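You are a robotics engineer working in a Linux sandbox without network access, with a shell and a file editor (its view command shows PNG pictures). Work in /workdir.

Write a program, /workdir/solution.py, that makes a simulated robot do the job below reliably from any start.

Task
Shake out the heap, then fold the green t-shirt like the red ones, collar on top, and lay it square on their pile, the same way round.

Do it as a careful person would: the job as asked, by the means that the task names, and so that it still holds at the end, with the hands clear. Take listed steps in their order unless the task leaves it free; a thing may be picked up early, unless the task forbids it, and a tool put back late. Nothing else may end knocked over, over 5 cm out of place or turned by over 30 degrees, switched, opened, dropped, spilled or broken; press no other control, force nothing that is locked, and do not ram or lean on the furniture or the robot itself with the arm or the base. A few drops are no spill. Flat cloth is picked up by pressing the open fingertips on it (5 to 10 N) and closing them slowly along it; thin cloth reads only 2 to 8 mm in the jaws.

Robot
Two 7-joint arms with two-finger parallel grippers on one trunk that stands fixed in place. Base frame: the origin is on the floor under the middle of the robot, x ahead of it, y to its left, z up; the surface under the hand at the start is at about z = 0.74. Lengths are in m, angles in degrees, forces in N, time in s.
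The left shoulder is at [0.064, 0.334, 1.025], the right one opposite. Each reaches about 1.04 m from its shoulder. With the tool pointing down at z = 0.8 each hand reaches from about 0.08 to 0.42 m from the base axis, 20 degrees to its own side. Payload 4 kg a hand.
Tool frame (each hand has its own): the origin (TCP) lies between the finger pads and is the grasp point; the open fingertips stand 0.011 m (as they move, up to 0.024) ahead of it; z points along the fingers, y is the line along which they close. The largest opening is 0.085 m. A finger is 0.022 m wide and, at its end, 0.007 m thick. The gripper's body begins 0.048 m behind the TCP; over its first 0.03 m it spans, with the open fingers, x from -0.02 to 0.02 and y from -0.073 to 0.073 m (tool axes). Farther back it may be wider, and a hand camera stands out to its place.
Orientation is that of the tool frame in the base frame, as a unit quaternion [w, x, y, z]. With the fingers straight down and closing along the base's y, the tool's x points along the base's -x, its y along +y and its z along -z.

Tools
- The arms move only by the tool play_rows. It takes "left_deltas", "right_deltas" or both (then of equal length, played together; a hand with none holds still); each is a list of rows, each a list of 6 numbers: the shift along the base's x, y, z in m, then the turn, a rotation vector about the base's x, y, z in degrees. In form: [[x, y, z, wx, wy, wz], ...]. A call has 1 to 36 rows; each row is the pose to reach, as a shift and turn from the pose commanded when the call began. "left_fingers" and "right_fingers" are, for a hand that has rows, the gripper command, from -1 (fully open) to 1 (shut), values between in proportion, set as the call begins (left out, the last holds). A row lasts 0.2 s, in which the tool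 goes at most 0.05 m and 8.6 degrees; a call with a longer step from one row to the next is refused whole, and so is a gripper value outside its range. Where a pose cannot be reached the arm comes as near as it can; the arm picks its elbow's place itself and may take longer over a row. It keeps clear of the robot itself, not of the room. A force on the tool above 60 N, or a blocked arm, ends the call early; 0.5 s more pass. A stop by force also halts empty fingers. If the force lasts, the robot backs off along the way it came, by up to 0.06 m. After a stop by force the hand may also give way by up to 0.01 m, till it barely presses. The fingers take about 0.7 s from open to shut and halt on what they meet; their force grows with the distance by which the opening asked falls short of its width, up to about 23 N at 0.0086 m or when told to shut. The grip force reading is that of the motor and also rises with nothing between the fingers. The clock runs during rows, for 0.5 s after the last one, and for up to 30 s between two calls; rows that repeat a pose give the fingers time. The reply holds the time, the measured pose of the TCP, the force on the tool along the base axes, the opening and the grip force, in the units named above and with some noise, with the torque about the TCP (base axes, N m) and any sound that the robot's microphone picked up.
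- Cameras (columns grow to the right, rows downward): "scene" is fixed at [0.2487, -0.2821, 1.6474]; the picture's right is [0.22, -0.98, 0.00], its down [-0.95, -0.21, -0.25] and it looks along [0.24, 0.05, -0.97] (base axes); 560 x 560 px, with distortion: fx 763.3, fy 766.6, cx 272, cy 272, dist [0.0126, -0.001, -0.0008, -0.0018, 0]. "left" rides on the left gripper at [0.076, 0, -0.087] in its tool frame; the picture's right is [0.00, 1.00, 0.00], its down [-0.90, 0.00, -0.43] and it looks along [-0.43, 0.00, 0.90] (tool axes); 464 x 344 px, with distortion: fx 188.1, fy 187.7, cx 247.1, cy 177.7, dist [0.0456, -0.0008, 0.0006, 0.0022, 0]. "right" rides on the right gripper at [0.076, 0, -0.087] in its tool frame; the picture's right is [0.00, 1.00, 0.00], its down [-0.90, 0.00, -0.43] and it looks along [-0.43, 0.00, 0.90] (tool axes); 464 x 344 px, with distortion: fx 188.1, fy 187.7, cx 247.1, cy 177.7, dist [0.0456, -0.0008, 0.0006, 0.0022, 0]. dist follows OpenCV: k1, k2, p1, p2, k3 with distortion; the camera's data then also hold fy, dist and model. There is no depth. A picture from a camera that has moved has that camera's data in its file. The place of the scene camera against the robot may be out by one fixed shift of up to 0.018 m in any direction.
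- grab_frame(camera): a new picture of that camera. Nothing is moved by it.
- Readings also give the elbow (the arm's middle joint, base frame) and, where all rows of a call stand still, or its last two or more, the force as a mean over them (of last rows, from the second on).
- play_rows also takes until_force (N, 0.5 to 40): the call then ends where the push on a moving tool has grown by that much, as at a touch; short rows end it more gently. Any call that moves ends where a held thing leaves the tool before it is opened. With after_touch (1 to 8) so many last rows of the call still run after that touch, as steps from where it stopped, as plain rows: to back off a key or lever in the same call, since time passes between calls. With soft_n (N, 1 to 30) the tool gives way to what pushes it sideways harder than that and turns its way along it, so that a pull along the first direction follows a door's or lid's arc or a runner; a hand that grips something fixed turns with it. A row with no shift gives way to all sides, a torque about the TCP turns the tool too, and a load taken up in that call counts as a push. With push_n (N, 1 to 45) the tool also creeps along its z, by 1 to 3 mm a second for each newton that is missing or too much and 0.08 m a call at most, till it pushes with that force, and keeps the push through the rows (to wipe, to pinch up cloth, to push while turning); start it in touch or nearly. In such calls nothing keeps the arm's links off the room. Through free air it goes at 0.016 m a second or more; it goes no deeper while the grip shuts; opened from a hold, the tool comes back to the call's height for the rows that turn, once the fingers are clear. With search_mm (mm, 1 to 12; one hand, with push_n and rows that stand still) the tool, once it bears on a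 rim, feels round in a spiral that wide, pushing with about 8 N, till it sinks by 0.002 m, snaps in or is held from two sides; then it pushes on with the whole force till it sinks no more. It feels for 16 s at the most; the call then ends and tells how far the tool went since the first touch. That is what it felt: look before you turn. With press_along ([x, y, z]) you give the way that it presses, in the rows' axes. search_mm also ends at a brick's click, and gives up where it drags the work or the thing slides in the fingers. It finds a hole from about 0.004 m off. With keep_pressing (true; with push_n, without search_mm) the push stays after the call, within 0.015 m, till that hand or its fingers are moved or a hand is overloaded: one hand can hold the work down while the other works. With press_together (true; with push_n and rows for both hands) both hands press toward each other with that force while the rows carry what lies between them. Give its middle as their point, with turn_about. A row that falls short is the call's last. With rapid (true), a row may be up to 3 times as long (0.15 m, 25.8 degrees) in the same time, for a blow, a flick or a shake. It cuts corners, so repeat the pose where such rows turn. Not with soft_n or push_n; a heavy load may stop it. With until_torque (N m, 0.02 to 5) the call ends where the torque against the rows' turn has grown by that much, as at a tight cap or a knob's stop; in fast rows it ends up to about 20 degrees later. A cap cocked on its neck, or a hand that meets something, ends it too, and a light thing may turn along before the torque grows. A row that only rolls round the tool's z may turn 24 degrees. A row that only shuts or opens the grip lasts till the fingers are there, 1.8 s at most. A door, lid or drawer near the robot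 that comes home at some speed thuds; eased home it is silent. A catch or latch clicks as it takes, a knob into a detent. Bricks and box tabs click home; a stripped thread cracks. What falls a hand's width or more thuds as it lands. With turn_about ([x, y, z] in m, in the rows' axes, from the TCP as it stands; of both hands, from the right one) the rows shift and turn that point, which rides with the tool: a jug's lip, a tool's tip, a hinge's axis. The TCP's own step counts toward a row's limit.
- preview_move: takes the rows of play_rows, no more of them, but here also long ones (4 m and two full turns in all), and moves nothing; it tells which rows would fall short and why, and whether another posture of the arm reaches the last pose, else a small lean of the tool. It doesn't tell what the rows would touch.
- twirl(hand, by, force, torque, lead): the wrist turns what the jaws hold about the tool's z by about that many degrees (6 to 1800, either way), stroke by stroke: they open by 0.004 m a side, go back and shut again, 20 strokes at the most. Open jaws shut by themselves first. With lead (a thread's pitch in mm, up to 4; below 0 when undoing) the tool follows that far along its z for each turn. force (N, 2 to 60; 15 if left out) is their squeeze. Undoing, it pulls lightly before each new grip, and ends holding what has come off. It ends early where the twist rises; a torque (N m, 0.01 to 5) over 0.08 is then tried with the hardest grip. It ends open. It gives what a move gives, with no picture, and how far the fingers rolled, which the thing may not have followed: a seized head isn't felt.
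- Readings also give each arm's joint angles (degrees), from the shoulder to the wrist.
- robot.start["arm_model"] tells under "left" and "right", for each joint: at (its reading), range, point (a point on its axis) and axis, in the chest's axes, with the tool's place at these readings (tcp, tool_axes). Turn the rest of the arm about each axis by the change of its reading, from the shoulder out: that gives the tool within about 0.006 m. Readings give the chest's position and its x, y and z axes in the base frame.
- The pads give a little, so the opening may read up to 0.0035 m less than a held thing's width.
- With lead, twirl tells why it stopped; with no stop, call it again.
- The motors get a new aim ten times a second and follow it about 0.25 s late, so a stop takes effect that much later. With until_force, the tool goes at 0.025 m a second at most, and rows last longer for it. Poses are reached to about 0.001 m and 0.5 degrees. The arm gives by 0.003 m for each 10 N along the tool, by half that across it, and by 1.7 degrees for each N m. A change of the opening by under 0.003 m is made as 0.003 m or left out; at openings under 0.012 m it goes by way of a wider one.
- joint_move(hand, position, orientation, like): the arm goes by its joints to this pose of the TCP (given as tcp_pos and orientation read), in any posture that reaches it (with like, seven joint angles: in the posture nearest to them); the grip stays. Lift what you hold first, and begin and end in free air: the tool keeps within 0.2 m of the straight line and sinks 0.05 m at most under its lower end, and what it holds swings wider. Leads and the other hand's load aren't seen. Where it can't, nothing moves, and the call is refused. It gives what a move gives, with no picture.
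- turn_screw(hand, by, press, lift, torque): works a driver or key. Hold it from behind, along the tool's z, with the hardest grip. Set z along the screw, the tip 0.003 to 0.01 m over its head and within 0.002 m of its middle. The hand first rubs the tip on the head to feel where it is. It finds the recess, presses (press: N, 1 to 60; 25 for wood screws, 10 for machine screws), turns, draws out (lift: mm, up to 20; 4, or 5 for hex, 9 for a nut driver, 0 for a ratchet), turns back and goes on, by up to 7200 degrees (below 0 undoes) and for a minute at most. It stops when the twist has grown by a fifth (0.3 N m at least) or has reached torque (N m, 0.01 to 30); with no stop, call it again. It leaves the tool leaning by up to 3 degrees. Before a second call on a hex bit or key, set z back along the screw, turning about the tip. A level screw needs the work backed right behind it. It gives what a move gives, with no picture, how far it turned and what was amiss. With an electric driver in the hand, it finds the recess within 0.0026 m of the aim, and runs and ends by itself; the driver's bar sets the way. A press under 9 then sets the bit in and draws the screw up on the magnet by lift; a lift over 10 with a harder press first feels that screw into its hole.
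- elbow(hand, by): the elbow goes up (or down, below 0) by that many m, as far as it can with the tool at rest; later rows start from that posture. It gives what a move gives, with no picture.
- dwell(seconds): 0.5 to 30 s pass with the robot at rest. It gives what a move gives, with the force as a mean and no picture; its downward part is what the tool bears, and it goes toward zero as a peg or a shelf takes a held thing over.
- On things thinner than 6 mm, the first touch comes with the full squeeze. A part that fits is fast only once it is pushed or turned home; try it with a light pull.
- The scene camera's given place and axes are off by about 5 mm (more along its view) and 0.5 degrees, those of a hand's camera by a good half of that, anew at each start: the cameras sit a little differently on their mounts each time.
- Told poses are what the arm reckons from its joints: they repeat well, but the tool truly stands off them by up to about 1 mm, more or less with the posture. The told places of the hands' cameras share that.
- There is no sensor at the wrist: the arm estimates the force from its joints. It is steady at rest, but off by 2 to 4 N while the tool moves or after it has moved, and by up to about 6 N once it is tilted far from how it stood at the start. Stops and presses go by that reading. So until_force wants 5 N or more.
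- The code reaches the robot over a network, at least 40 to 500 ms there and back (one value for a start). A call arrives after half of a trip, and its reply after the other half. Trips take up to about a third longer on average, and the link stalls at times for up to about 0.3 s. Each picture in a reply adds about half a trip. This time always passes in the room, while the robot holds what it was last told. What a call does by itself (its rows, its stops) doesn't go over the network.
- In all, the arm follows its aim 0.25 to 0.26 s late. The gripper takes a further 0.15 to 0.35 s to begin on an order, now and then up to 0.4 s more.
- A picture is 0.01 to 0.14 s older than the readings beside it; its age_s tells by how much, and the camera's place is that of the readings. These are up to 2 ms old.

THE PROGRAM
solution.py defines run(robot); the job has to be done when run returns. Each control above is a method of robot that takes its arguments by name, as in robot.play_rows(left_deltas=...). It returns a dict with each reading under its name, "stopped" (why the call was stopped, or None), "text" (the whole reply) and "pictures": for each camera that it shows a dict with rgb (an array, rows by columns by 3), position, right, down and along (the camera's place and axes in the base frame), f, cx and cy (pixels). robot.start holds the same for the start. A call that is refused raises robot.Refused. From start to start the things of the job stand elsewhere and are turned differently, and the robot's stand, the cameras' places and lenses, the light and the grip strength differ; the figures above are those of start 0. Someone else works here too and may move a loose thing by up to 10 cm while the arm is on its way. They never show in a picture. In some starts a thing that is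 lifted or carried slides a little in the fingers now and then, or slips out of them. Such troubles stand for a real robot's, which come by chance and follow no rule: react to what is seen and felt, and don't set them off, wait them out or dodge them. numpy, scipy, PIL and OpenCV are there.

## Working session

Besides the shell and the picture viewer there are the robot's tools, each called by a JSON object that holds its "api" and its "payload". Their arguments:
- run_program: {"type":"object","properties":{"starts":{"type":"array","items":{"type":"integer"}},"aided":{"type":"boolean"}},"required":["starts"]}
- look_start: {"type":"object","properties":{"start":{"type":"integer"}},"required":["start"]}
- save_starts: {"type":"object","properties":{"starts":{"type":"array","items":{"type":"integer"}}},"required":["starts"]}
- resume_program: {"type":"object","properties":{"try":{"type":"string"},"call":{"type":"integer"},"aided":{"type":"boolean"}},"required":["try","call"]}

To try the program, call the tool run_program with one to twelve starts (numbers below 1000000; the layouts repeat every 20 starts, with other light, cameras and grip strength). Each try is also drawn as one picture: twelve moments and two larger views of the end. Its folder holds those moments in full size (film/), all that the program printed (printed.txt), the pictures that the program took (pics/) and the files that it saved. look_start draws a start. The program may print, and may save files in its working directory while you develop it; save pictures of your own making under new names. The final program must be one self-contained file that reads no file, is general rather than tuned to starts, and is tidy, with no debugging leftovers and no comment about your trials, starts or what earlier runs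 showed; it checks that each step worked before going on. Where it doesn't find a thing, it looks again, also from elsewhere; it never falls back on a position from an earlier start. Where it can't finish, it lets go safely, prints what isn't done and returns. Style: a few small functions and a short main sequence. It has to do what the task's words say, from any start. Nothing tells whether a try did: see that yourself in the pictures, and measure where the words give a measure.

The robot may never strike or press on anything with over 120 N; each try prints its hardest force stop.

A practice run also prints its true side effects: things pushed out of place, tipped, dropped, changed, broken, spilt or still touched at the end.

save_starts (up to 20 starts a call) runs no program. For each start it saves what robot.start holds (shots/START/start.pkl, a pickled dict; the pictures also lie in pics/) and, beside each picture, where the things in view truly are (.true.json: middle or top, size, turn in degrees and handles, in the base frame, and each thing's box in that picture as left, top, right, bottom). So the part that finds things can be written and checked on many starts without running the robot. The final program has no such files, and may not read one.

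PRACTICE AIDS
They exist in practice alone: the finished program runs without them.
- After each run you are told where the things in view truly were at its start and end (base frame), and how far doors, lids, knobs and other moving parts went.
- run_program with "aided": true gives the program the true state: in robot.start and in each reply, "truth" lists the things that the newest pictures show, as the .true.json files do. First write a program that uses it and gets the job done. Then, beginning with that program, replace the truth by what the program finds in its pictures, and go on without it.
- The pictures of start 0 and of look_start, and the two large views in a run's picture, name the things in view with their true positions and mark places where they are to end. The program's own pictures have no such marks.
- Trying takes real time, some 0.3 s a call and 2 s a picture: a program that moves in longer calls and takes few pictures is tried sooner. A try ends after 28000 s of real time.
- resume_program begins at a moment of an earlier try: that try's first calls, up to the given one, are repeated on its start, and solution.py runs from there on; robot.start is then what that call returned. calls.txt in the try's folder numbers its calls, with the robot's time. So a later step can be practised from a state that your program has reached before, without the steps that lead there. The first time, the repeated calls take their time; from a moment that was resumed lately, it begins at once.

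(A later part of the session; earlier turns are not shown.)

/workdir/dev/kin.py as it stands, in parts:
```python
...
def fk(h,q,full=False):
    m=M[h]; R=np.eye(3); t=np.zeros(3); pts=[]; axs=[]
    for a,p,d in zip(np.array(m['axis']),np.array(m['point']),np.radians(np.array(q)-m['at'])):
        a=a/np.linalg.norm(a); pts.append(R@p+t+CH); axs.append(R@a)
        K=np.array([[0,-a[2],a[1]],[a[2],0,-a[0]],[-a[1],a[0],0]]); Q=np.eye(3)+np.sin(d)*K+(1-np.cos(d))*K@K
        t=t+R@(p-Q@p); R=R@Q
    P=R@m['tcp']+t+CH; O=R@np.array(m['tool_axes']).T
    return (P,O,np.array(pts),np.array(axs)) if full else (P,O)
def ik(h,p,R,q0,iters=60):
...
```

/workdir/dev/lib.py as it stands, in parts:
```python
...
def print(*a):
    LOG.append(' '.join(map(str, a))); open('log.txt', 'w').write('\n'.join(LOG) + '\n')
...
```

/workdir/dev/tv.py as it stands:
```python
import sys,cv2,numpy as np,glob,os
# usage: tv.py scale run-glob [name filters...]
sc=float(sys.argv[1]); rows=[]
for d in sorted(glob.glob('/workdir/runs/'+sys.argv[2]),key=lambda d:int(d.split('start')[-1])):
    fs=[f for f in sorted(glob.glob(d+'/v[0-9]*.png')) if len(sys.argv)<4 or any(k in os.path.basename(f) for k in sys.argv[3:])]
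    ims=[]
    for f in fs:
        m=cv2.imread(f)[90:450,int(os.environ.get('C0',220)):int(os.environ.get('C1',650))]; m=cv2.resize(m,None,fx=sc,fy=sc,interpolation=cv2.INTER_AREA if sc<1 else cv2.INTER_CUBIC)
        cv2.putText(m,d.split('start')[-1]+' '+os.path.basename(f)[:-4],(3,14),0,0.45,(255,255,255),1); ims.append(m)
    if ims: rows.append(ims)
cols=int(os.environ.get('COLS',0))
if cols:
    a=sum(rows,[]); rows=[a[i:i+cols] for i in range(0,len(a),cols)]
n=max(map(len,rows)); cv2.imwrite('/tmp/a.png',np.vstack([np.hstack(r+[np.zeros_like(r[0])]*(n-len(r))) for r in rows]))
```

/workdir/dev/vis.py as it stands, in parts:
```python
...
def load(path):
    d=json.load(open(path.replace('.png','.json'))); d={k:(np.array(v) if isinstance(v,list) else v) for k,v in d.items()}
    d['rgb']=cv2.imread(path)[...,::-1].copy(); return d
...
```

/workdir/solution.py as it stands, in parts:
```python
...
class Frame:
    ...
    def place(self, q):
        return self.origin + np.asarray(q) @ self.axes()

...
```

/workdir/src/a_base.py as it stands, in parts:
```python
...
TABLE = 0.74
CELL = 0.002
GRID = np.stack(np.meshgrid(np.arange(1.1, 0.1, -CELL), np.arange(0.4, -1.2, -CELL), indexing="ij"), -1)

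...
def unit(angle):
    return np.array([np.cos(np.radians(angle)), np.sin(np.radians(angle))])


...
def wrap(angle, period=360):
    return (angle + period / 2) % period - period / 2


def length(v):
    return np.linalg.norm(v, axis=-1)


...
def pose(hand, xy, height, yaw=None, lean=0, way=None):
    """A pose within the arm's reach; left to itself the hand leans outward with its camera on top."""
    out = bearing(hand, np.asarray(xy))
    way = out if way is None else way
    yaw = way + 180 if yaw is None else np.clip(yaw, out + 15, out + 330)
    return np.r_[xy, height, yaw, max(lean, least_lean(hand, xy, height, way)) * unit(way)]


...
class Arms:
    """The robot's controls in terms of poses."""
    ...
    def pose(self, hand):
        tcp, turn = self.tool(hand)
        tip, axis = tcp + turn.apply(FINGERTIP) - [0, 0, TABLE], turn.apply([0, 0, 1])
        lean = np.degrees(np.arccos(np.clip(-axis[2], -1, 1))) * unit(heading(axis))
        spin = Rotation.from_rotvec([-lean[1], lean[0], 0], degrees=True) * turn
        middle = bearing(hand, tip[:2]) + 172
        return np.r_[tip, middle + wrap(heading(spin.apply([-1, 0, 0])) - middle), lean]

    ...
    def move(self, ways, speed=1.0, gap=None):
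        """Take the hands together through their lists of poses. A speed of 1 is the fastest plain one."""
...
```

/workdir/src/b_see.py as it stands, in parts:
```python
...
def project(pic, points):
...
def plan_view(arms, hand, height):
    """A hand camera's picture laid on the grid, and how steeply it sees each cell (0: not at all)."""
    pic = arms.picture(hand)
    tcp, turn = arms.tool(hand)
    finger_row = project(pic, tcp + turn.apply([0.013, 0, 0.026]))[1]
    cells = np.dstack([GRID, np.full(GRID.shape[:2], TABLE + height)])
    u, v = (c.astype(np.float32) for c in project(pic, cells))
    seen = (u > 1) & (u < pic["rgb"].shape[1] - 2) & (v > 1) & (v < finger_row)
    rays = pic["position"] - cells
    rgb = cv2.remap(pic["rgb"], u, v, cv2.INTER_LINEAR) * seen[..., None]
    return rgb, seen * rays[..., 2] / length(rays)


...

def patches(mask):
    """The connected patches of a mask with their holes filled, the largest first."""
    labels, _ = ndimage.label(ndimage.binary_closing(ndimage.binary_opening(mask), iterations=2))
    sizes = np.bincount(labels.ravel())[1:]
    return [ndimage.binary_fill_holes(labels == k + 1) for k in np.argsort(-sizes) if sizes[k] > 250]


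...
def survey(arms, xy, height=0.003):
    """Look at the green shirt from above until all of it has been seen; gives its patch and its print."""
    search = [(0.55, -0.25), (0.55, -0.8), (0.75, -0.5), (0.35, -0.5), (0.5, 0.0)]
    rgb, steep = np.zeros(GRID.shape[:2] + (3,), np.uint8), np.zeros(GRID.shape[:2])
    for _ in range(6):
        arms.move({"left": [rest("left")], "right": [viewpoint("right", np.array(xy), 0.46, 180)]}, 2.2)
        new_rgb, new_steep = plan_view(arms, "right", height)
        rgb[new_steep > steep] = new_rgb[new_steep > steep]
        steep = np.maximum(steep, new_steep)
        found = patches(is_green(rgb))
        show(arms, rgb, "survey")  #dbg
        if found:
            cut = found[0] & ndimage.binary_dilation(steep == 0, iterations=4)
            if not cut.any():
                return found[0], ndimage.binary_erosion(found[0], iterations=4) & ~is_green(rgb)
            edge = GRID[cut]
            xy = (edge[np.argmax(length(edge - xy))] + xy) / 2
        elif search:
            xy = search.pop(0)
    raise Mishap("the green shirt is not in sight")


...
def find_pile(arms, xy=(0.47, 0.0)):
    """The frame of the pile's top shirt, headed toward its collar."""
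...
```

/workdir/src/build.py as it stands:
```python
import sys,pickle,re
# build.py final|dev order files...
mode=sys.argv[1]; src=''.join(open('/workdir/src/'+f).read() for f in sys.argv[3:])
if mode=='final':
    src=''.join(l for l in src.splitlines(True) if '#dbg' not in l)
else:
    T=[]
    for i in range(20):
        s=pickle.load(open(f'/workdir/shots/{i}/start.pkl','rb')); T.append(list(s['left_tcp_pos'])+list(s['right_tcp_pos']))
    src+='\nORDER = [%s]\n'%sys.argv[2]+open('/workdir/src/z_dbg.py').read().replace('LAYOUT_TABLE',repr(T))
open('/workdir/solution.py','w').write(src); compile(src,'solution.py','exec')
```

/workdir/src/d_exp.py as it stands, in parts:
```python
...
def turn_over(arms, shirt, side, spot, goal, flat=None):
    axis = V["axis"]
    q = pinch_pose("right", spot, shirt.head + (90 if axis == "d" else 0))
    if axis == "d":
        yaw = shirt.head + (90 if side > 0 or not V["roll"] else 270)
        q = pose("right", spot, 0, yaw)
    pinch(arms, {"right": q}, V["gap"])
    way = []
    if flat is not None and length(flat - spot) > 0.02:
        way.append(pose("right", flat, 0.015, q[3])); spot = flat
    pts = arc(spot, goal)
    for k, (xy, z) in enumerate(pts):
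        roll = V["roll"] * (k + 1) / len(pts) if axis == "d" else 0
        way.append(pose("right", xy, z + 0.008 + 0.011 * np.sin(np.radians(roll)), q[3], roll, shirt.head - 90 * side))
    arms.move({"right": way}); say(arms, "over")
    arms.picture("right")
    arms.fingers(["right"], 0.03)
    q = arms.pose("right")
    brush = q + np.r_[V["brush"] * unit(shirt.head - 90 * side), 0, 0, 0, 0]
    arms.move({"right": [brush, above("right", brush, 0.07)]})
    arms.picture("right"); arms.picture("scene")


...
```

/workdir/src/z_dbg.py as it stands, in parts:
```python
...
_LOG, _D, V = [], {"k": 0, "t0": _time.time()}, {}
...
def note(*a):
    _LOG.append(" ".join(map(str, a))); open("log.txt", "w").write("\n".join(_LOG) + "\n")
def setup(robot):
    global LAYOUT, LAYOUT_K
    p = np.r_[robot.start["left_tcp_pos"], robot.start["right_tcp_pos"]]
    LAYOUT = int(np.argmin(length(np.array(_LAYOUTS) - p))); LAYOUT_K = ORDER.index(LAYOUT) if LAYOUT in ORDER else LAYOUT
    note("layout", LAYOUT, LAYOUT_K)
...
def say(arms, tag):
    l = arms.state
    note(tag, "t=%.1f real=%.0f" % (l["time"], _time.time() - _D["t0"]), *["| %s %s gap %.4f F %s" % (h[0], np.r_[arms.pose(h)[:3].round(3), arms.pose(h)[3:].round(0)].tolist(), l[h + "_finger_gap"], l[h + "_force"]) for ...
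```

View /tmp/a.png

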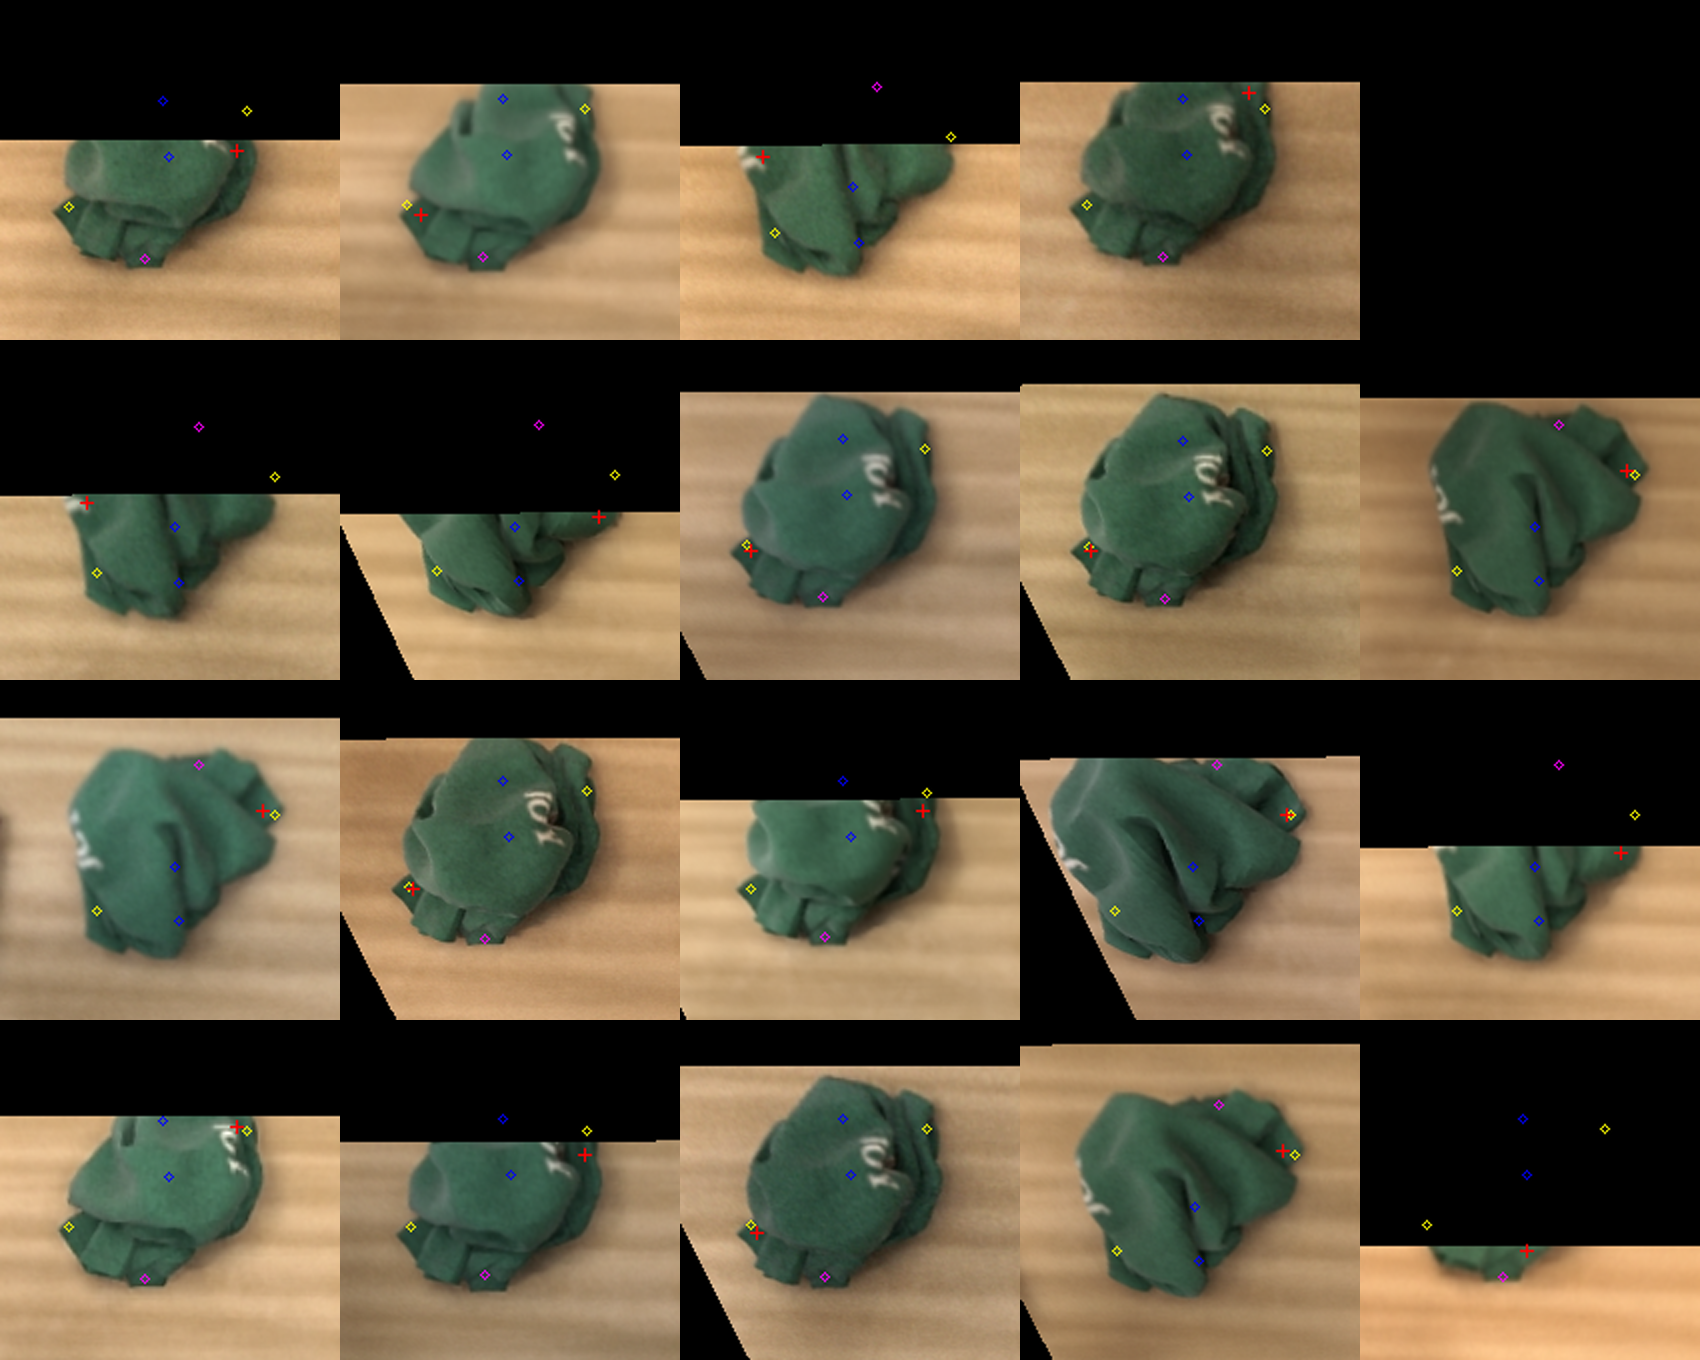

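```bash
cd /workdir; cat > dev/fake2.py <<'E'
"""Kinematic stand-in with scripted plan views: catches coding and reach errors only."""
import pickle,sys,json,numpy as np,os,cv2,inspect
sys.path.insert(0,'/workdir/dev'); os.makedirs('/tmp/dry',exist_ok=True); os.chdir('/tmp/dry')
import kin
from scipy.spatial.transform import Rotation as Rot
class Fake:
    class Refused(Exception): pass
    def __init__(s,n=0):
        s.start=pickle.load(open(f'/workdir/shots/{n}/start.pkl','rb')); s.s=dict(s.start); s.q={h:np.array(s.s[h+'_joint angles']) for h in ('left','right')}; s.truth=None; s.rel=0
    def play_rows(s,**kw):
        s.s=dict(s.s); s.s['stopped']=None
        for h in ('left','right'):
            rows=kw.get(h+'_deltas')
            if rows is None: continue
            rows=np.array(rows,float); assert 1<=len(rows)<=36; n=len(rows)
            d=np.diff(np.vstack([np.zeros(6),rows]),axis=0); k=3 if kw.get('rapid') else 1
            assert np.linalg.norm(d[:,:3],axis=1).max()<=0.05*k,np.linalg.norm(d[:,:3],axis=1).max()
            Rs=Rot.from_rotvec(np.vstack([np.zeros(3),rows[:,3:]]),degrees=True); assert np.degrees((Rs[1:]*Rs[:-1].inv()).magnitude()).max()<=8.6*k
            w,x,y,z=s.s[h+'_orientation']; R0=Rot.from_quat([x,y,z,w]); p0=np.array(s.s[h+'_tcp_pos']); worst=0
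            for i,r in enumerate(rows):
                s.q[h],e=kin.ik(h,p0+r[:3],Rs[i+1]*R0,s.q[h],25); worst=max(worst,e)
            if worst>0.002: print('IK',h,'%.3f end %.3f'%(worst,e),(p0+rows[-1,:3]).round(2),s.q[h].round(0),[f.function for f in inspect.stack()[2:6]])
            q=(Rs[-1]*R0).as_quat(); s.s[h+'_orientation']=[q[3],*q[:3]]; s.s[h+'_tcp_pos']=list(p0+rows[-1,:3]); s.s[h+'_joint angles']=s.q[h].round(0).tolist()
            if h+'_fingers' in kw: s.s[h+'_finger_gap']=max(0.004,(1-kw[h+'_fingers'])*0.0425)
            if kw.get('push_n'): s.s[h+'_force']=[0,0,7.]
        A,B=(kin.fk(h,s.q[h],True) for h in ('left','right'))
        seg=lambda F:np.vstack([np.linspace(a,b,12) for a,b in ((F[2][1],F[2][3]),(F[2][3],F[2][5]),(F[2][5],F[0]))])
        D=np.linalg.norm(seg(A)[:,None]-seg(B),axis=2)
        if D[:30].min()<0.17 or D[:,:30].min()<0.17: print('near arms %.2f'%D.min(),A[0].round(2),B[0].round(2),[f.function for f in inspect.stack()[2:6]])
        s.s['time']+=0.55+0.2*n; return s.s
    def grab_frame(s,camera):
        r=dict(s.s); P=dict(s.start['pictures'])
        if camera!='scene':
            w,x,y,z=s.s[camera+'_orientation']; R=Rot.from_quat([x,y,z,w]); p=dict(P[camera])
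            p.update(position=np.array(s.s[camera+'_tcp_pos'])+R.apply([.076,0,-.087]),right=R.apply([0,1,0]),down=R.apply([-.902,0,-.431]),along=R.apply([-.431,0,.902])); P[camera]=p
        r['pictures']=P; r['truth']=s.truth; return r
def start(script,n=0):
    """script(g,caller,count)-> list of (polygon,rgb)"""
    g={}; exec(open('/workdir/solution.py').read(),g); f=Fake(n); real=g['plan_view']; count={}
    def fake_view(arms,hand,height):
        _,steep=real(arms,hand,height); st=[x.function for x in inspect.stack()[1:5]]; who=st[0]
        im=np.full(steep.shape+(3,),(210,170,110),np.uint8)
        for poly,col in script(g,f,st): cv2.fillPoly(im,[np.array([[(0.4-p[1])/.002,(1.1-p[0])/.002] for p in poly]).round().astype(np.int32)],col)
        return im*(steep>0)[...,None],steep
    g['plan_view']=fake_view
    return g,f
E
cat > /tmp/t2.py <<'E'
import sys; sys.path.insert(0,'/workdir/dev')
from fake2 import *
G=(50,110,70); n=int(sys.argv[1]); up=len(sys.argv)>2
S={'k':'heap'}
def rect(F,a,b,w): return F.place([(a,w),(b,w),(b,-w),(a,-w)])
def script(g,f,st):
    F=g['Frame']; B=g['BOARD']; P=g['PATTERN']; out=[(rect(F([.46,-.0],10),-.11,.1,.09),(170,50,70))]; k=S['k']
    f.truth=[dict(name='green',own_corners=[[*B.place(q),.74] for q in ((.418,.155),(.418,-.155),(.106,.254),(.106,-.254))],neck=[0,0,0],lies_open=1,top_z=0,corners=0)]
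    if st[0]=='draw_out': return out+[(g['LANE'].place([(.03,0),(.2,.06),(.46,0),(.2,-.06)]),G)]
    if k=='heap': out+=[(rect(F([.5,-.4],0),-.1,.1,.1),G)]
    if k=='T': T=F([.49,-.62],45); out+=[(T.place(P[(P[:,0]<.2)|((P[:,1]>0)&(P[:,0]<.3))]),G)]
    if k=='hem': out+=[(B.place(P[P[:,0]>.1]),G)]+([(rect(B,.15,.23,.03),(230,230,230))] if up else [])
    if k=='side': T=F([.49,-.72],90); out+=[(T.place(P[P[:,0]>.12]),G),(rect(T,.15,.23,.03),(230,230,230))]
    if k=='flat': out+=[(B.place(P),G)]
    if k=='strip': out+=[(rect(B,0,.418,.093),G)]
    if k=='bundle': out+=[(rect(B,0,.222,.093),G)]
    return out
g,f=start(script,n)
def hook(name,new):
    o=g[name]
    def w(*a,**k):
        r=o(*a,**k); S['k']=new() if callable(new) else new; return r
    g[name]=w
hook('open_heap','T'); hook('spread_by_sleeves','hem'); hook('spread_by_hem',lambda:'side' if up and S['k']=='hem' else 'flat'); hook('turn_over','strip'); hook('carry',lambda:'bundle' if S['k']=='strip' else S['k'])
g['run'](f); print('dry ok',f.s['time'])
E
python /tmp/t2.py 0; grep -v "^pressed\|truth" /tmp/dry/log.txt | cut -c1-200; python /tmp/t2.py 4 up;  grep "^fit\|view" /tmp/dry/log.txt | cut -c1-200
```

```text
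near arms 0.11 [ 0.4  -0.37  0.86] [ 0.73 -0.7   0.86] ['move', 'pinch', 'take', 'spread_by_sleeves']
near arms 0.11 [ 0.4  -0.37  0.77] [ 0.73 -0.7   0.77] ['move', 'pinch', 'take', 'spread_by_sleeves']
near arms 0.11 [ 0.4  -0.37  0.77] [ 0.73 -0.7   0.77] ['fingers', 'pinch', 'take', 'spread_by_sleeves']
near arms 0.11 [ 0.4  -0.37  0.77] [ 0.73 -0.7   0.77] ['fingers', 'pinch', 'take', 'spread_by_sleeves']
IK left 0.002 end 0.000 [ 0.63 -0.19  1.14] [ 46.  43.  12.  37. -11.  66.  21.] ['shake', 'hang', 'spread_by_sleeves', 'w']
near arms 0.15 [ 0.34 -0.33  0.78] [ 0.52 -0.72  0.78] ['move', 'carry', 'w', 'spread_by_sleeves']
near arms 0.15 [ 0.34 -0.33  0.78] [ 0.52 -0.72  0.78] ['fingers', 'let_go', 'spread_by_sleeves', 'w']
near arms 0.14 [ 0.34 -0.33  0.86] [ 0.52 -0.72  0.86] ['move', 'let_go', 'spread_by_sleeves', 'w']
near arms 0.12 [ 0.29 -0.43  1.18] [ 0.4  -0.68  1.18] ['move', 'carry', 'w', 'hang']
near arms 0.12 [ 0.29 -0.43  1.18] [ 0.4  -0.68  1.18] ['shake', 'hang', 'spread_by_hem', 'w']
near arms 0.14 [ 0.36 -0.48  0.77] [ 0.42 -0.61  0.78] ['move', 'carry', 'w', 'run']
near arms 0.14 [ 0.36 -0.48  0.77] [ 0.42 -0.61  0.78] ['fingers', 'let_go', 'run', '<module>']
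near arms 0.14 [ 0.36 -0.48  0.85] [ 0.42 -0.61  0.86] ['move', 'let_go', 'run', '<module>']
near arms 0.14 [ 0.34 -0.48  1.06] [ 0.41 -0.61  1.07] ['move', 'carry', 'w', 'run']
dry ok 138.60000000000008
layout 0 0
{'axis': 'd', 'roll': 0, 'gap': 0.03, 'brush': 0, 'transfer': 'D', 'shoulders': 0}
view v01_pile.png t=2.5
pile [ 0.455 -0.001] 9.926244735717773 [0.212 0.184]
pile t=2.5 real=0 | l [0.398, 0.05, 0.42, 170.0, 8.0, -6.0] gap 0.0851 F [0.0, 0.0, 0.0] | r [0.399, -0.549, 0.25, 0.0, -0.0, 0.0] gap 0.0851 F [0.0, 0.0, 0.0]
view v02_survey.png t=5.3
surveyed t=5.3 real=0 | l [0.36, 0.12, 0.3, 130.0, 0.0, -0.0] gap 0.0851 F [0.0, 0.0, 0.0] | r [0.421, -0.403, 0.46, 180.0, 11.0, -2.0] gap 0.0851 F [0.0, 0.0, 0.0]
fit 0.25 out 0.00 hem 0.00 top 0.00 up False [ 0.557 -0.717] 90.34175633343786 0.040788
shut t=9.9 real=0 | l [0.36, 0.12, 0.3, 130.0, 0.0, -0.0] gap 0.0851 F [0.0, 0.0, 0.0] | r [0.588, -0.313, 0.012, 223.0, 0.0, 0.0] gap 0.0040 F [0, 0, 7.0]
view v03_strip.png t=20.1
strip 0.407769344900247
shut t=24.3 real=0 | l [0.476, -0.352, 0.014, 96.0, 2.0, -20.0] gap 0.0040 F [0, 0, 7.0] | r [0.518, -0.757, 0.02, 223.0, -0.0, -0.0] gap 0.0040 F [0, 0, 7.0]
view v04_survey.png t=34.4
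surveyed t=34.4 real=1 | l [0.36, 0.12, 0.3, 130.0, -0.0, -0.0] gap 0.0400 F [0, 0, 7.0] | r [0.453, -0.454, 0.46, 180.0, 11.0, -3.0] gap 0.0400 F [0, 0, 7.0]
fit 0.60 out 0.01 hem 0.00 top 0.97 up False [ 0.49 -0.62] 45.064910930909825 0.08875999999999999
shut t=39.2 real=1 | l [0.407, -0.372, 0.01, 141.0, 13.0, -11.0] gap 0.0040 F [0, 0, 7.0] | r [0.738, -0.703, 0.01, 126.0, 8.0, -11.0] gap 0.0040 F [0, 0, 7.0]
view v05_survey.png t=51.1
view v06_survey.png t=52.0
surveyed t=52.0 real=1 | l [0.36, 0.12, 0.3, 130.0, 0.0, -0.0] gap 0.0400 F [0, 0, 7.0] | r [0.546, -0.471, 0.46, 180.0, 13.0, -4.0] gap 0.0400 F [0, 0, 7.0]
fit 0.68 out 0.01 hem 0.99 top 0.00 up False [ 0.351 -0.564] 25.001791997041124 0.112144
shut t=56.8 real=1 | l [0.656, -0.271, 0.013, 99.0, 6.0, -35.0] gap 0.0040 F [0, 0, 7.0] | r [0.771, -0.519, 0.008, 175.0, 6.0, -0.0] gap 0.0040 F [0, 0, 7.0]
view v07_survey.png t=69.1
view v08_survey.png t=70.1
surveyed t=70.1 real=1 | l [0.36, 0.12, 0.3, 130.0, 0.0, 0.0] gap 0.0400 F [0, 0, 7.0] | r [0.546, -0.471, 0.46, 180.0, 13.0, -4.0] gap 0.0400 F [0, 0, 7.0]
fit 0.98 out 0.01 hem 0.99 top 0.98 up False [ 0.35  -0.565] 25.008199486746545 0.142292
shut t=74.7 real=2 | l [0.36, 0.12, 0.3, 130.0, 0.0, 0.0] gap 0.0400 F [0, 0, 7.0] | r [0.556, -0.727, 0.007, 115.0, -0.0, -0.0] gap 0.0040 F [0, 0, 7.0]
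over t=77.7 real=2 | l [0.36, 0.12, 0.3, 130.0, 0.0, 0.0] gap 0.0400 F [0, 0, 7.0] | r [0.436, -0.47, 0.008, 115.0, -0.0, -0.0] gap 0.0040 F [0, 0, 7.0]
shut t=84.0 real=2 | l [0.36, 0.12, 0.3, 130.0, 0.0, 0.0] gap 0.0400 F [0, 0, 7.0] | r [0.769, -0.527, 0.008, 115.0, 6.0, -2.0] gap 0.0040 F [0, 0, 7.0]
over t=85.7 real=2 | l [0.36, 0.12, 0.3, 130.0, 0.0, 0.0] gap 0.0400 F [0, 0, 7.0] | r [0.726, -0.435, 0.008, 115.0, -0.0, 0.0] gap 0.0040 F [0, 0, 7.0]
view v09_survey.png t=89.2
view v10_survey.png t=90.1
side t=90.1 real=2 | l [0.36, 0.12, 0.3, 130.0, 0.0, 0.0] gap 0.0400 F [0, 0, 7.0] | r [0.325, -0.443, 0.46, 180.0, 11.0, -5.0] gap 0.0300 F [0, 0, 7.0]
shut t=94.5 real=2 | l [0.36, 0.12, 0.3, 130.0, 0.0, 0.0] gap 0.0400 F [0, 0, 7.0] | r [0.358, -0.303, 0.007, 115.0, 0.0, 0.0] gap 0.0040 F [0, 0, 7.0]
over t=97.5 real=2 | l [0.36, 0.12, 0.3, 130.0, 0.0, 0.0] gap 0.0400 F [0, 0, 7.0] | r [0.478, -0.56, 0.008, 115.0, 0.0, 0.0] gap 0.0040 F [0, 0, 7.0]
shut t=103.8 real=2 | l [0.36, 0.12, 0.3, 130.0, 0.0, 0.0] gap 0.0400 F [0, 0, 7.0] | r [0.648, -0.268, 0.007, 115.0, -0.0, -0.0] gap 0.0040 F [0, 0, 7.0]
over t=105.5 real=2 | l [0.36, 0.12, 0.3, 130.0, 0.0, 0.0] gap 0.0400 F [0, 0, 7.0] | r [0.691, -0.36, 0.008, 115.0, 0.0, 0.0] gap 0.0040 F [0, 0, 7.0]
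view v11_survey.png t=109.0
view v12_survey.png t=109.9
side t=109.9 real=2 | l [0.36, 0.12, 0.3, 130.0, 0.0, 0.0] gap 0.0400 F [0, 0, 7.0] | r [0.325, -0.443, 0.46, 180.0, 11.0, -5.0] gap 0.0300 F [0, 0, 7.0]
strip [ 0.539 -0.476] 25.201122283935543 [0.419 0.189]
shut t=114.7 real=2 | l [0.685, -0.336, 0.018, 115.0, 19.0, -40.0] gap 0.0040 F [0, 0, 7.0] | r [0.74, -0.454, 0.01, 115.0, 0.0, 0.0] gap 0.0040 F [0, 0, 7.0]
halved t=118.1 real=2 | l [0.362, -0.488, 0.014, 115.0, 14.0, -29.0] gap 0.0040 F [0, 0, 7.0] | r [0.417, -0.606, 0.014, 115.0, 0.0, 0.0] gap 0.0040 F [0, 0, 7.0]
view v13_survey.png t=121.7
bundle [ 0.451 -0.518] 25.15930366516113 [0.224 0.19 ]
shut t=126.5 real=2 | l [0.511, -0.418, 0.021, 115.0, 14.0, -29.0] gap 0.0040 F [0, 0, 7.0] | r [0.566, -0.535, 0.015, 115.0, 0.0, -0.0] gap 0.0040 F [0, 0, 7.0]
hung t=128.9 real=2 | l [0.35, -0.493, 0.304, 115.0, 19.0, -40.0] gap 0.0040 F [0, 0, 7.0] | r [0.406, -0.611, 0.304, 115.0, -0.0, -0.0] gap 0.0040 F [0, 0, 7.0]
laid t=135.2 real=2 | l [0.35, 0.047, 0.06, 100.0, 6.0, -32.0] gap 0.0040 F [0, 0, 7.0] | r [0.372, -0.081, 0.06, 100.0, 0.0, 0.0] gap 0.0040 F [0, 0, 7.0]
view v14_end.png t=138.6
end t=138.6 real=2 | l [0.394, 0.04, 0.3, 170.0, 7.0, -7.0] gap 0.0350 F [0, 0, 7.0] | r [0.42, -0.55, 0.3, 150.0, 0.0, 0.0] gap 0.0350 F [0, 0, 7.0]
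near arms 0.10 [ 0.4  -0.37  0.86] [ 0.73 -0.7   0.86] ['move', 'pinch', 'take', 'spread_by_sleeves']
near arms 0.11 [ 0.4  -0.37  0.77] [ 0.73 -0.7   0.77] ['move', 'pinch', 'take', 'spread_by_sleeves']
near arms 0.11 [ 0.4  -0.37  0.77] [ 0.73 -0.7   0.77] ['fingers', 'pinch', 'take', 'spread_by_sleeves']
near arms 0.11 [ 0.4  -0.37  0.77] [ 0.73 -0.7   0.77] ['fingers', 'pinch', 'take', 'spread_by_sleeves']
IK left 0.002 end 0.000 [ 0.63 -0.19  1.14] [44. 43.  6. 37. -6. 66. 19.] ['shake', 'hang', 'spread_by_sleeves', 'w']
near arms 0.14 [ 0.34 -0.33  0.78] [ 0.52 -0.72  0.78] ['move', 'carry', 'w', 'spread_by_sleeves']
near arms 0.14 [ 0.34 -0.33  0.78] [ 0.52 -0.72  0.78] ['fingers', 'let_go', 'spread_by_sleeves', 'w']
near arms 0.13 [ 0.34 -0.33  0.86] [ 0.52 -0.72  0.86] ['move', 'let_go', 'spread_by_sleeves', 'w']
near arms 0.11 [ 0.29 -0.43  1.18] [ 0.4  -0.68  1.18] ['move', 'carry', 'w', 'hang']
near arms 0.10 [ 0.29 -0.43  1.18] [ 0.4  -0.68  1.18] ['shake', 'hang', 'spread_by_hem', 'w']
IK right 0.057 end 0.057 [ 0.73 -0.45  0.77] [ -20.   90.  136.    2. -166.  111.  128.] ['move', 'turn_over', 'w', 'run']
IK right 0.057 end 0.057 [ 0.73 -0.45  0.77] [ -20.   90.  137.    2. -167.  111.  128.] ['fingers', 'turn_over', 'w', 'run']
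IK right 0.059 end 0.059 [ 0.73 -0.45  0.84] [ -20.   85.  138.    2. -169.  116.  125.] ['move', 'turn_over', 'w', 'run']
IK right 0.229 end 0.229 [ 0.44 -0.45  1.22] [ -15.   43.  175.    2. -175.  117.   15.] ['move', 'survey', 'run', '<module>']
IK right 0.332 end 0.332 [ 0.32 -0.44  1.22] [ -21.   37.  174.    2. -175.  117.   21.] ['move', 'survey', 'run', '<module>']
IK right 0.380 end 0.347 [ 0.36 -0.3   0.86] [   8.   86.  175.    2. -175.  117.  -72.] ['move', 'pinch', 'turn_over', 'w']
IK right 0.341 end 0.328 [ 0.36 -0.3   0.77] [   8.   96.  175.    2. -175.  117.  -73.] ['move', 'pinch', 'turn_over', 'w']
IK right 0.328 end 0.328 [ 0.36 -0.3   0.77] [   8.   96.  175.    2. -175.  117.  -73.] ['fingers', 'pinch', 'turn_over', 'w']
IK right 0.328 end 0.328 [ 0.36 -0.3   0.77] [   8.   96.  175.    2. -175.  117.  -73.] ['fingers', 'pinch', 'turn_over', 'w']
IK right 0.342 end 0.000 [ 0.47 -0.55  0.77] [  33.  126.  128.  131. -110.  101.   10.] ['move', 'turn_over', 'w', 'run']
near arms 0.02 [ 0.36 -0.48  0.77] [ 0.42 -0.61  0.78] ['move', 'carry', 'w', 'run']
near arms 0.02 [ 0.36 -0.48  0.77] [ 0.42 -0.61  0.78] ['fingers', 'let_go', 'run', '<module>']
near arms 0.03 [ 0.36 -0.48  0.85] [ 0.42 -0.61  0.86] ['move', 'let_go', 'run', '<module>']
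near arms 0.03 [ 0.35 -0.48  0.87] [ 0.41 -0.61  0.87] ['move', 'pinch', 'run', '<module>']
near arms 0.01 [ 0.35 -0.48  0.78] [ 0.41 -0.61  0.78] ['move', 'pinch', 'run', '<module>']
near arms 0.01 [ 0.35 -0.48  0.78] [ 0.41 -0.61  0.78] ['fingers', 'pinch', 'run', '<module>']
near arms 0.01 [ 0.35 -0.48  0.78] [ 0.41 -0.61  0.78] ['fingers', 'pinch', 'run', '<module>']
near arms 0.03 [ 0.49 -0.41  1.06] [ 0.55 -0.54  1.07] ['move', 'carry', 'w', 'run']
dry ok 159.20000000000005
view v01_pile.png t=2.5
view v02_survey.png t=5.3
fit 0.25 out 0.00 hem 0.00 top 0.00 up False [ 0.557 -0.717] 90.34175633343786 0.040788
view v03_strip.png t=20.1
view v04_survey.png t=34.4
fit 0.60 out 0.01 hem 0.00 top 0.97 up False [ 0.49 -0.62] 45.064910930909825 0.08875999999999999
view v05_survey.png t=51.1
view v06_survey.png t=52.0
fit 0.68 out 0.01 hem 0.99 top 0.00 up True [ 0.351 -0.564] 25.001791997041124 0.112144
view v07_survey.png t=69.5
view v08_survey.png t=70.5
fit 0.65 out 0.01 hem 0.99 top 0.00 up True [ 0.49  -0.719] 89.99999773949058 0.10424
view v09_survey.png t=88.4
view v10_survey.png t=89.4
fit 0.98 out 0.01 hem 0.99 top 0.98 up False [ 0.35  -0.565] 25.008199486746545 0.142292
view v11_survey.png t=109.6
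view v12_survey.png t=110.6
view v13_survey.png t=129.4
view v14_survey.png t=130.4
view v15_survey.png t=142.2
view v16_end.png t=159.2
```

```bash
cd /workdir; cat > /tmp/t3.py <<'E'
src=open('/tmp/t2.py').read().replace("g['run'](f);","""
REC=[]; om=g['Arms'].move
def mv(self,ways,speed=1.0,gap=None):
    if len(ways)==2 and speed<=1: REC.append(([x.function for x in inspect.stack()[1:5] if x.function not in ('w','<module>')],{h:[self.pose(h).round(3).tolist()]+[q.round(3).tolist() for q in w] for h,w in ways.items()}))
    return om(self,ways,speed,gap)
g['Arms'].move=mv
g['run'](f); open('/tmp/rec.txt','w').write(repr(REC));""")
exec(src)
E
sed -i 's/s.q\[h\],e=kin.ik(h,p0+r\[:3\],Rs\[i+1\]\*R0,s.q\[h\],25)/s.q[h][2]*=0.7; s.q[h],e=kin.ik(h,p0+r[:3],Rs[i+1]*R0,s.q[h],25)/' dev/fake2.py
python /tmp/t3.py 4 up | tail -12
cd src; cat > p_prev.py <<E

REC = $(cat /tmp/rec.txt)
def run(robot):
    arms = Arms(robot); setup(robot)
    pile = find_pile(arms); say(arms, "pile")
    mask, _ = survey(arms, [0.52, -0.42]); say(arms, "survey")
    arms.move({"left": [pose("left", [0.42, -0.2], 0.25, lean=20)], "right": [pose("right", [0.55, -0.6], 0.25, 130)]}, 2.2); say(arms, "moved")
    for who, ways in REC:
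        if who[0] == "let_go": continue
        try: r = robot.preview_move(**{h + "_deltas": arms.rows(h, np.array(w)) for h, w in ways.items()}); note(who, ways["left"][-1], r["text"])
        except robot.Refused as e: note(who, "refused", e)
E
python build.py dev 0 a_base.py b_see.py c_act.py p_prev.py
```

```text
near arms 0.16 [ 0.29 -0.43  1.18] [ 0.4  -0.68  1.18] ['shake', 'hang', 'spread_by_hem', 'w']
IK right 0.057 end 0.057 [ 0.73 -0.45  0.77] [ -20.   90.  128.    2. -158.  112.  128.] ['move', 'mv', 'turn_over', 'w']
IK right 0.057 end 0.057 [ 0.73 -0.45  0.77] [ -20.   90.  130.    2. -160.  112.  128.] ['fingers', 'turn_over', 'w', 'run']
IK right 0.059 end 0.059 [ 0.73 -0.45  0.84] [ -20.   85.  131.    2. -163.  116.  125.] ['move', 'mv', 'turn_over', 'w']
IK right 0.229 end 0.229 [ 0.44 -0.45  1.22] [ -15.   43.  175.    2. -175.  117.   15.] ['move', 'mv', 'survey', 'run']
IK right 0.332 end 0.332 [ 0.32 -0.44  1.22] [ -21.   37.  174.    2. -175.  117.   21.] ['move', 'mv', 'survey', 'run']
IK right 0.380 end 0.347 [ 0.36 -0.3   0.86] [   7.   86.  174.    2. -175.  117.  -72.] ['move', 'mv', 'pinch', 'turn_over']
IK right 0.341 end 0.328 [ 0.36 -0.3   0.77] [   7.   96.  174.    2. -175.  117.  -72.] ['move', 'mv', 'pinch', 'turn_over']
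IK right 0.328 end 0.328 [ 0.36 -0.3   0.77] [   7.   96.  174.    2. -175.  117.  -72.] ['fingers', 'pinch', 'turn_over', 'w']
IK right 0.328 end 0.328 [ 0.36 -0.3   0.77] [   7.   96.  174.    2. -175.  117.  -72.] ['fingers', 'pinch', 'turn_over', 'w']
IK right 0.342 end 0.000 [ 0.47 -0.55  0.77] [  34.  124.  126.  131. -110.   98.   11.] ['move', 'mv', 'turn_over', 'w']
dry ok 159.20000000000005
```

{"api": "run_program", "payload": {"starts": [4], "aided": true}}

```text
start 4: the program ran to its end; ended at 16 s after 26 calls; force stops 0; side effects: none; picture: runs/009_start4/film.png
truly, at the start (base frame, m): green t-shirt middle [0.609, -0.427, 0.77], its own corners (two of the hem, then the upper outer ends) [[0.538, -0.435, 0.742], [0.593, -0.429, 0.741], [0.645, -0.529, 0.741], [0.549, -0.352, 0.741]], the middle of its top edge [0.695, -0.454, 0.744], 20% lying open; folded red t-shirt middle [0.58, -0.047, 0.771], turned -62.0 degrees; folded red t-shirt middle [0.586, -0.043, 0.75], turned -64.0 degrees; address label middle [0.508, 0.21, 0.815], turned -90.0 degrees; label feeder middle [0.551, 0.21, 0.777], turned -90.0 degrees
truly, at the end (base frame, m): green t-shirt middle [0.609, -0.427, 0.77], its own corners (two of the hem, then the upper outer ends) [[0.538, -0.435, 0.742], [0.593, -0.429, 0.741], [0.645, -0.529, 0.741], [0.549, -0.352, 0.741]], the middle of its top edge [0.695, -0.454, 0.744], 20% lying open; folded red t-shirt middle [0.58, -0.047, 0.771], turned -62.0 degrees; folded red t-shirt middle [0.586, -0.043, 0.75], turned -64.0 degrees
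truly, parts that move: red mailer right inner wall turns from 90 (shut) to 0 (open) degrees: 0 at the start, 0 to 0 on the way, 0 at the end; red mailer right wall top turns from 90 (shut) to 0 (open) degrees: 0 at the start, 0 to 0 on the way, 0 at the end; red mailer right front ear turns from 90 (shut) to 0 (open) degrees: -0 at the start, -0 to -0 on the way, -0 at the end; red mailer right outer wall turns from 90 (shut) to 0 (open) degrees: -0 at the start, -0 to -0 on the way, -0 at the end
```

```bash
cd /workdir; cut -c1-420 runs/009_start4/log.txt; cat runs/009_start4/calls.txt | head -8
```

```text
layout 4 4
view v01_pile.png t=3.5
   truth [[0.538, -0.435, 0.742], [0.593, -0.429, 0.741], [0.645, -0.529, 0.741], [0.549, -0.352, 0.741]] [0.695, -0.454, 0.744] 0.2 0.838 [[0.501, -0.426, 0.751], [0.649, -0.541, 0.748], [0.704, -0.445, 0.743], [0.595, -0.339, 0.749]]
pile [ 0.574 -0.045] 28.072484970092773 [0.205 0.179]
view v02_pile.png t=5.7
   truth [[0.538, -0.435, 0.742], [0.593, -0.429, 0.741], [0.645, -0.529, 0.741], [0.549, -0.352, 0.741]] [0.695, -0.454, 0.744] 0.2 0.838 [[0.501, -0.426, 0.751], [0.649, -0.541, 0.748], [0.704, -0.445, 0.743], [0.595, -0.339, 0.749]]
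pile [ 0.578 -0.046] 28.393016815185547 [0.207 0.176]
pile t=5.7 real=7 | l [0.493, 0.008, 0.421, 170.0, 9.0, -7.0] gap 0.0853 F [-0.7, 1.8, -0.1] | r [0.34, -0.508, 0.28, 0.0, 0.0, -0.0] gap 0.0853 F [-0.1, -0.9, 0.1]
view v03_survey.png t=10.3
   truth [[0.538, -0.435, 0.742], [0.593, -0.429, 0.741], [0.645, -0.529, 0.741], [0.549, -0.352, 0.741]] [0.695, -0.454, 0.744] 0.2 0.838 [[0.501, -0.426, 0.751], [0.649, -0.541, 0.748], [0.704, -0.445, 0.743], [0.595, -0.339, 0.749]]
survey t=10.3 real=13 | l [0.36, 0.119, 0.299, 130.0, 1.0, -0.0] gap 0.0853 F [1.3, 0.2, 0.3] | r [0.421, -0.404, 0.46, 180.0, 11.0, -2.0] gap 0.0853 F [0.7, -0.7, 0.3]
moved t=12.2 real=14 | l [0.42, -0.199, 0.25, 124.0, 11.0, -16.0] gap 0.0853 F [0.6, 0.0, -1.4] | r [0.549, -0.601, 0.252, 130.0, 0.0, 0.0] gap 0.0853 F [0.2, 0.1, 1.7]
['carry', 'hang', 'open_heap'] [0.406, -0.297, 0.32, 94.079, 9.53, -17.584] every row is in reach
['carry', 'open_heap'] [0.625, -0.269, 0.015, 100.079, 14.977, -16.115] every row is in reach
['pinch', 'take', 'spread_by_sleeves'] [0.407, -0.372, 0.01, 140.889, 13.191, -10.724] every row is in reach
['carry', 'hang', 'spread_by_sleeves'] [0.642, -0.197, 0.38, 120.884, 25.769, -23.685] every row is in reach
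['carry', 'spread_by_sleeves'] [0.343, -0.337, 0.015, 120.884, 1.919, -4.617] every row is in reach
['pinch', 'take', 'spread_by_hem'] [0.656, -0.271, 0.013, 99.347, 5.684, -34.535] every row is in reach
['carry', 'hang', 'spread_by_hem'] [0.554, -0.386, 0.4, 29.345, 28.111, -41.349] every row is in reach
['carry', 'spread_by_hem'] [0.622, -0.305, 0.01, -13.655, 17.761, -20.336] every row is in reach
['pinch', 'take', 'spread_by_hem'] [0.627, -0.319, 0.013, 100.774, 6.729, -35.365] every row is in reach
['carry', 'hang', 'spread_by_hem'] [0.294, -0.445, 0.42, 215.774, 12.178, -41.24] every row is in reach
['carry', 'spread_by_hem'] [0.666, -0.272, 0.01, 215.774, 19.732, -19.865] every row is in reach
['pinch', 'run'] [0.685, -0.336, 0.018, 115.201, 18.735, -39.812] every row is in reach
['carry', 'run'] [0.362, -0.488, 0.014, 115.201, 13.626, -28.954] every row is in reach
['pinch', 'run'] [0.358, -0.49, 0.021, 115.159, 13.604, -28.964] every row is in reach
['carry', 'run'] [0.495, -0.425, 0.304, 115.159, 18.281, -38.921] every row is in reach
['carry', 'run'] [0.332, 0.044, 0.249, 99.926, 5.516, -31.521] every row is in reach
['carry', 'run'] [0.529, 0.078, 0.06, 99.926, 5.516, -31.521] every row is in reach
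['run'] [0.559, 0.083, 0.06, 99.926, 5.516, -31.521] every row is in reach
['run'] [0.559, 0.083, 0.14, 99.926, 5.516, -31.521] every row is in reach
1 3.5 s play_rows
2 3.7 s grab_frame
3 5.7 s play_rows
4 5.9 s grab_frame
5 10.3 s play_rows
6 10.5 s grab_frame
7 12.2 s play_rows
8 12.3 s preview_move
```

```bash
cd /workdir/src; python - <<'E'
import re
s=open('d_exp.py').read()
s=s.replace('''        yaw = shirt.head + (90 if side > 0 or not V["roll"] else 270)
        q = pose("right", spot, 0, yaw)
''','''        yaw = shirt.head + (270 if side > 0 and V["roll"] else 90)
        q[3] = yaw + wrap(q[3] - yaw, 180)
''')
s=s.replace('''way.append(pose("right", xy, z + 0.008 + 0.011 * np.sin(np.radians(roll)), q[3], roll, shirt.head - 90 * side))''',
'''way.append(pose("right", xy, z + 0.008 + 0.011 * np.sin(np.radians(roll)), q[3]) + np.r_[0, 0, 0, 0, roll * unit(shirt.head + 90 * side)])''')
open('d_exp.py','w').write(s)
s=open('b_see.py').read()
s=s.replace('''    cells = np.dstack([GRID, np.full(GRID.shape[:2], TABLE + height)])
    u, v = (c.astype(np.float32) for c in project(pic, cells))
    seen = (u > 1) & (u < pic["rgb"].shape[1] - 2) & (v > 1) & (v < finger_row)
    rays = pic["position"] - cells
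    rgb = cv2.remap(pic["rgb"], u, v, cv2.INTER_LINEAR) * seen[..., None]
    return rgb, seen * rays[..., 2] / length(rays)
''','''    coarse = GRID[2::5, 2::5]
    cells = np.dstack([coarse, np.full(coarse.shape[:2], TABLE + height)])
    rays = pic["position"] - cells
    u, v, steep = (cv2.resize(c.astype(np.float32), None, fx=5, fy=5)
                   for c in (*project(pic, cells), rays[..., 2] / length(rays)))
    seen = (u > 1) & (u < pic["rgb"].shape[1] - 2) & (v > 1) & (v < finger_row)
    return cv2.remap(pic["rgb"], u, v, cv2.INTER_LINEAR) * seen[..., None], steep * seen
''')
s=s.replace('''    labels, _ = ndimage.label(ndimage.binary_closing(ndimage.binary_opening(mask), iterations=2))
    sizes = np.bincount(labels.ravel())[1:]
    return [ndimage.binary_fill_holes(labels == k + 1) for k in np.argsort(-sizes) if sizes[k] > 250]
''','''    clean = grow(grow(mask, -1), 1)
    rings = cv2.findContours(grow(grow(clean, 2), -2).astype(np.uint8), cv2.RETR_EXTERNAL, cv2.CHAIN_APPROX_NONE)[0]
    return [cv2.fillPoly(np.zeros(mask.shape, np.uint8), [ring], 1) > 0
            for ring in sorted(rings, key=cv2.contourArea, reverse=True) if cv2.contourArea(ring) > 250]
''')
s=s.replace('''def patches(mask):''','''def grow(mask, cells):
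    disc = cv2.getStructuringElement(cv2.MORPH_ELLIPSE, (2 * abs(cells) + 1,) * 2)
    return (cv2.dilate if cells > 0 else cv2.erode)(mask.astype(np.uint8), disc) > 0


def patches(mask):''')
s=s.replace('ndimage.binary_dilation(steep == 0, iterations=4)','grow(steep == 0, 4)').replace('ndimage.binary_erosion(found[0], iterations=4)','grow(found[0], -4)')
open('b_see.py','w').write(s)
s=open('a_base.py').read()
s=s.replace('np.arange(1.1, 0.1, -CELL), np.arange(0.4, -1.2, -CELL)','1.1 - CELL * np.arange(500), 0.4 - CELL * np.arange(800)')
open('a_base.py','w').write(s)
E
python build.py dev 0,1,2,3,4,5,6,7,8,9,10,11 a_base.py b_see.py c_act.py d_exp.py; for i in 1 2; do python /tmp/t2.py $i | grep -v near; done; grep "^fit\|^strip\|^bundle" /tmp/dry/log.txt
sed -i 's/\[90:450,int(os.environ.get(.C0.,220)):int(os.environ.get(.C1.,650))\]/[int(os.environ.get("R0",110)):int(os.environ.get("R1",440)),int(os.environ.get("C0",270)):int(os.environ.get("C1",630))]/' ../dev/tv.py
```

```text
IK left 0.002 end 0.000 [ 0.63 -0.19  1.14] [43. 43.  3. 37. -3. 66. 18.] ['shake', 'hang', 'spread_by_sleeves', 'w']
IK right 0.003 end 0.000 [ 0.79 -0.49  1.15] [-10.  40.   6.  37.  -5.  71.  39.] ['shake', 'hang', 'spread_by_shoulders', 'run']
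IK right 0.015 end 0.015 [ 0.7  -0.37  0.77] [-17.  90.   5.   2. -36. 112. 126.] ['move', 'turn_over', 'w', 'run']
IK right 0.015 end 0.015 [ 0.7  -0.37  0.77] [-17.  90.  21.   2. -52. 113. 126.] ['fingers', 'turn_over', 'w', 'run']
IK right 0.017 end 0.017 [ 0.7  -0.37  0.84] [-17.  84.  21.   2. -54. 117. 123.] ['move', 'turn_over', 'w', 'run']
dry ok 157.85000000000005
IK left 0.002 end 0.000 [ 0.63 -0.19  1.14] [43. 43.  3. 37. -3. 66. 18.] ['shake', 'hang', 'spread_by_sleeves', 'w']
dry ok 138.60000000000008
fit 0.25 out 0.00 hem 0.00 top 0.00 up False [ 0.817 -0.343] 180.34175633343784 0.040788
strip 0.40776934490024763
fit 0.60 out 0.01 hem 0.00 top 0.97 up False [ 0.49 -0.62] 45.066556373299576 0.088764
fit 0.68 out 0.01 hem 0.99 top 0.00 up False [ 0.351 -0.564] 25.006709089612762 0.112148
fit 0.98 out 0.01 hem 0.99 top 0.98 up False [ 0.35  -0.565] 25.009411717129534 0.14229999999999998
strip [ 0.539 -0.476] 25.201122283935543 [0.419 0.189]
bundle [ 0.451 -0.518] 25.15930366516113 [0.224 0.19 ]
```

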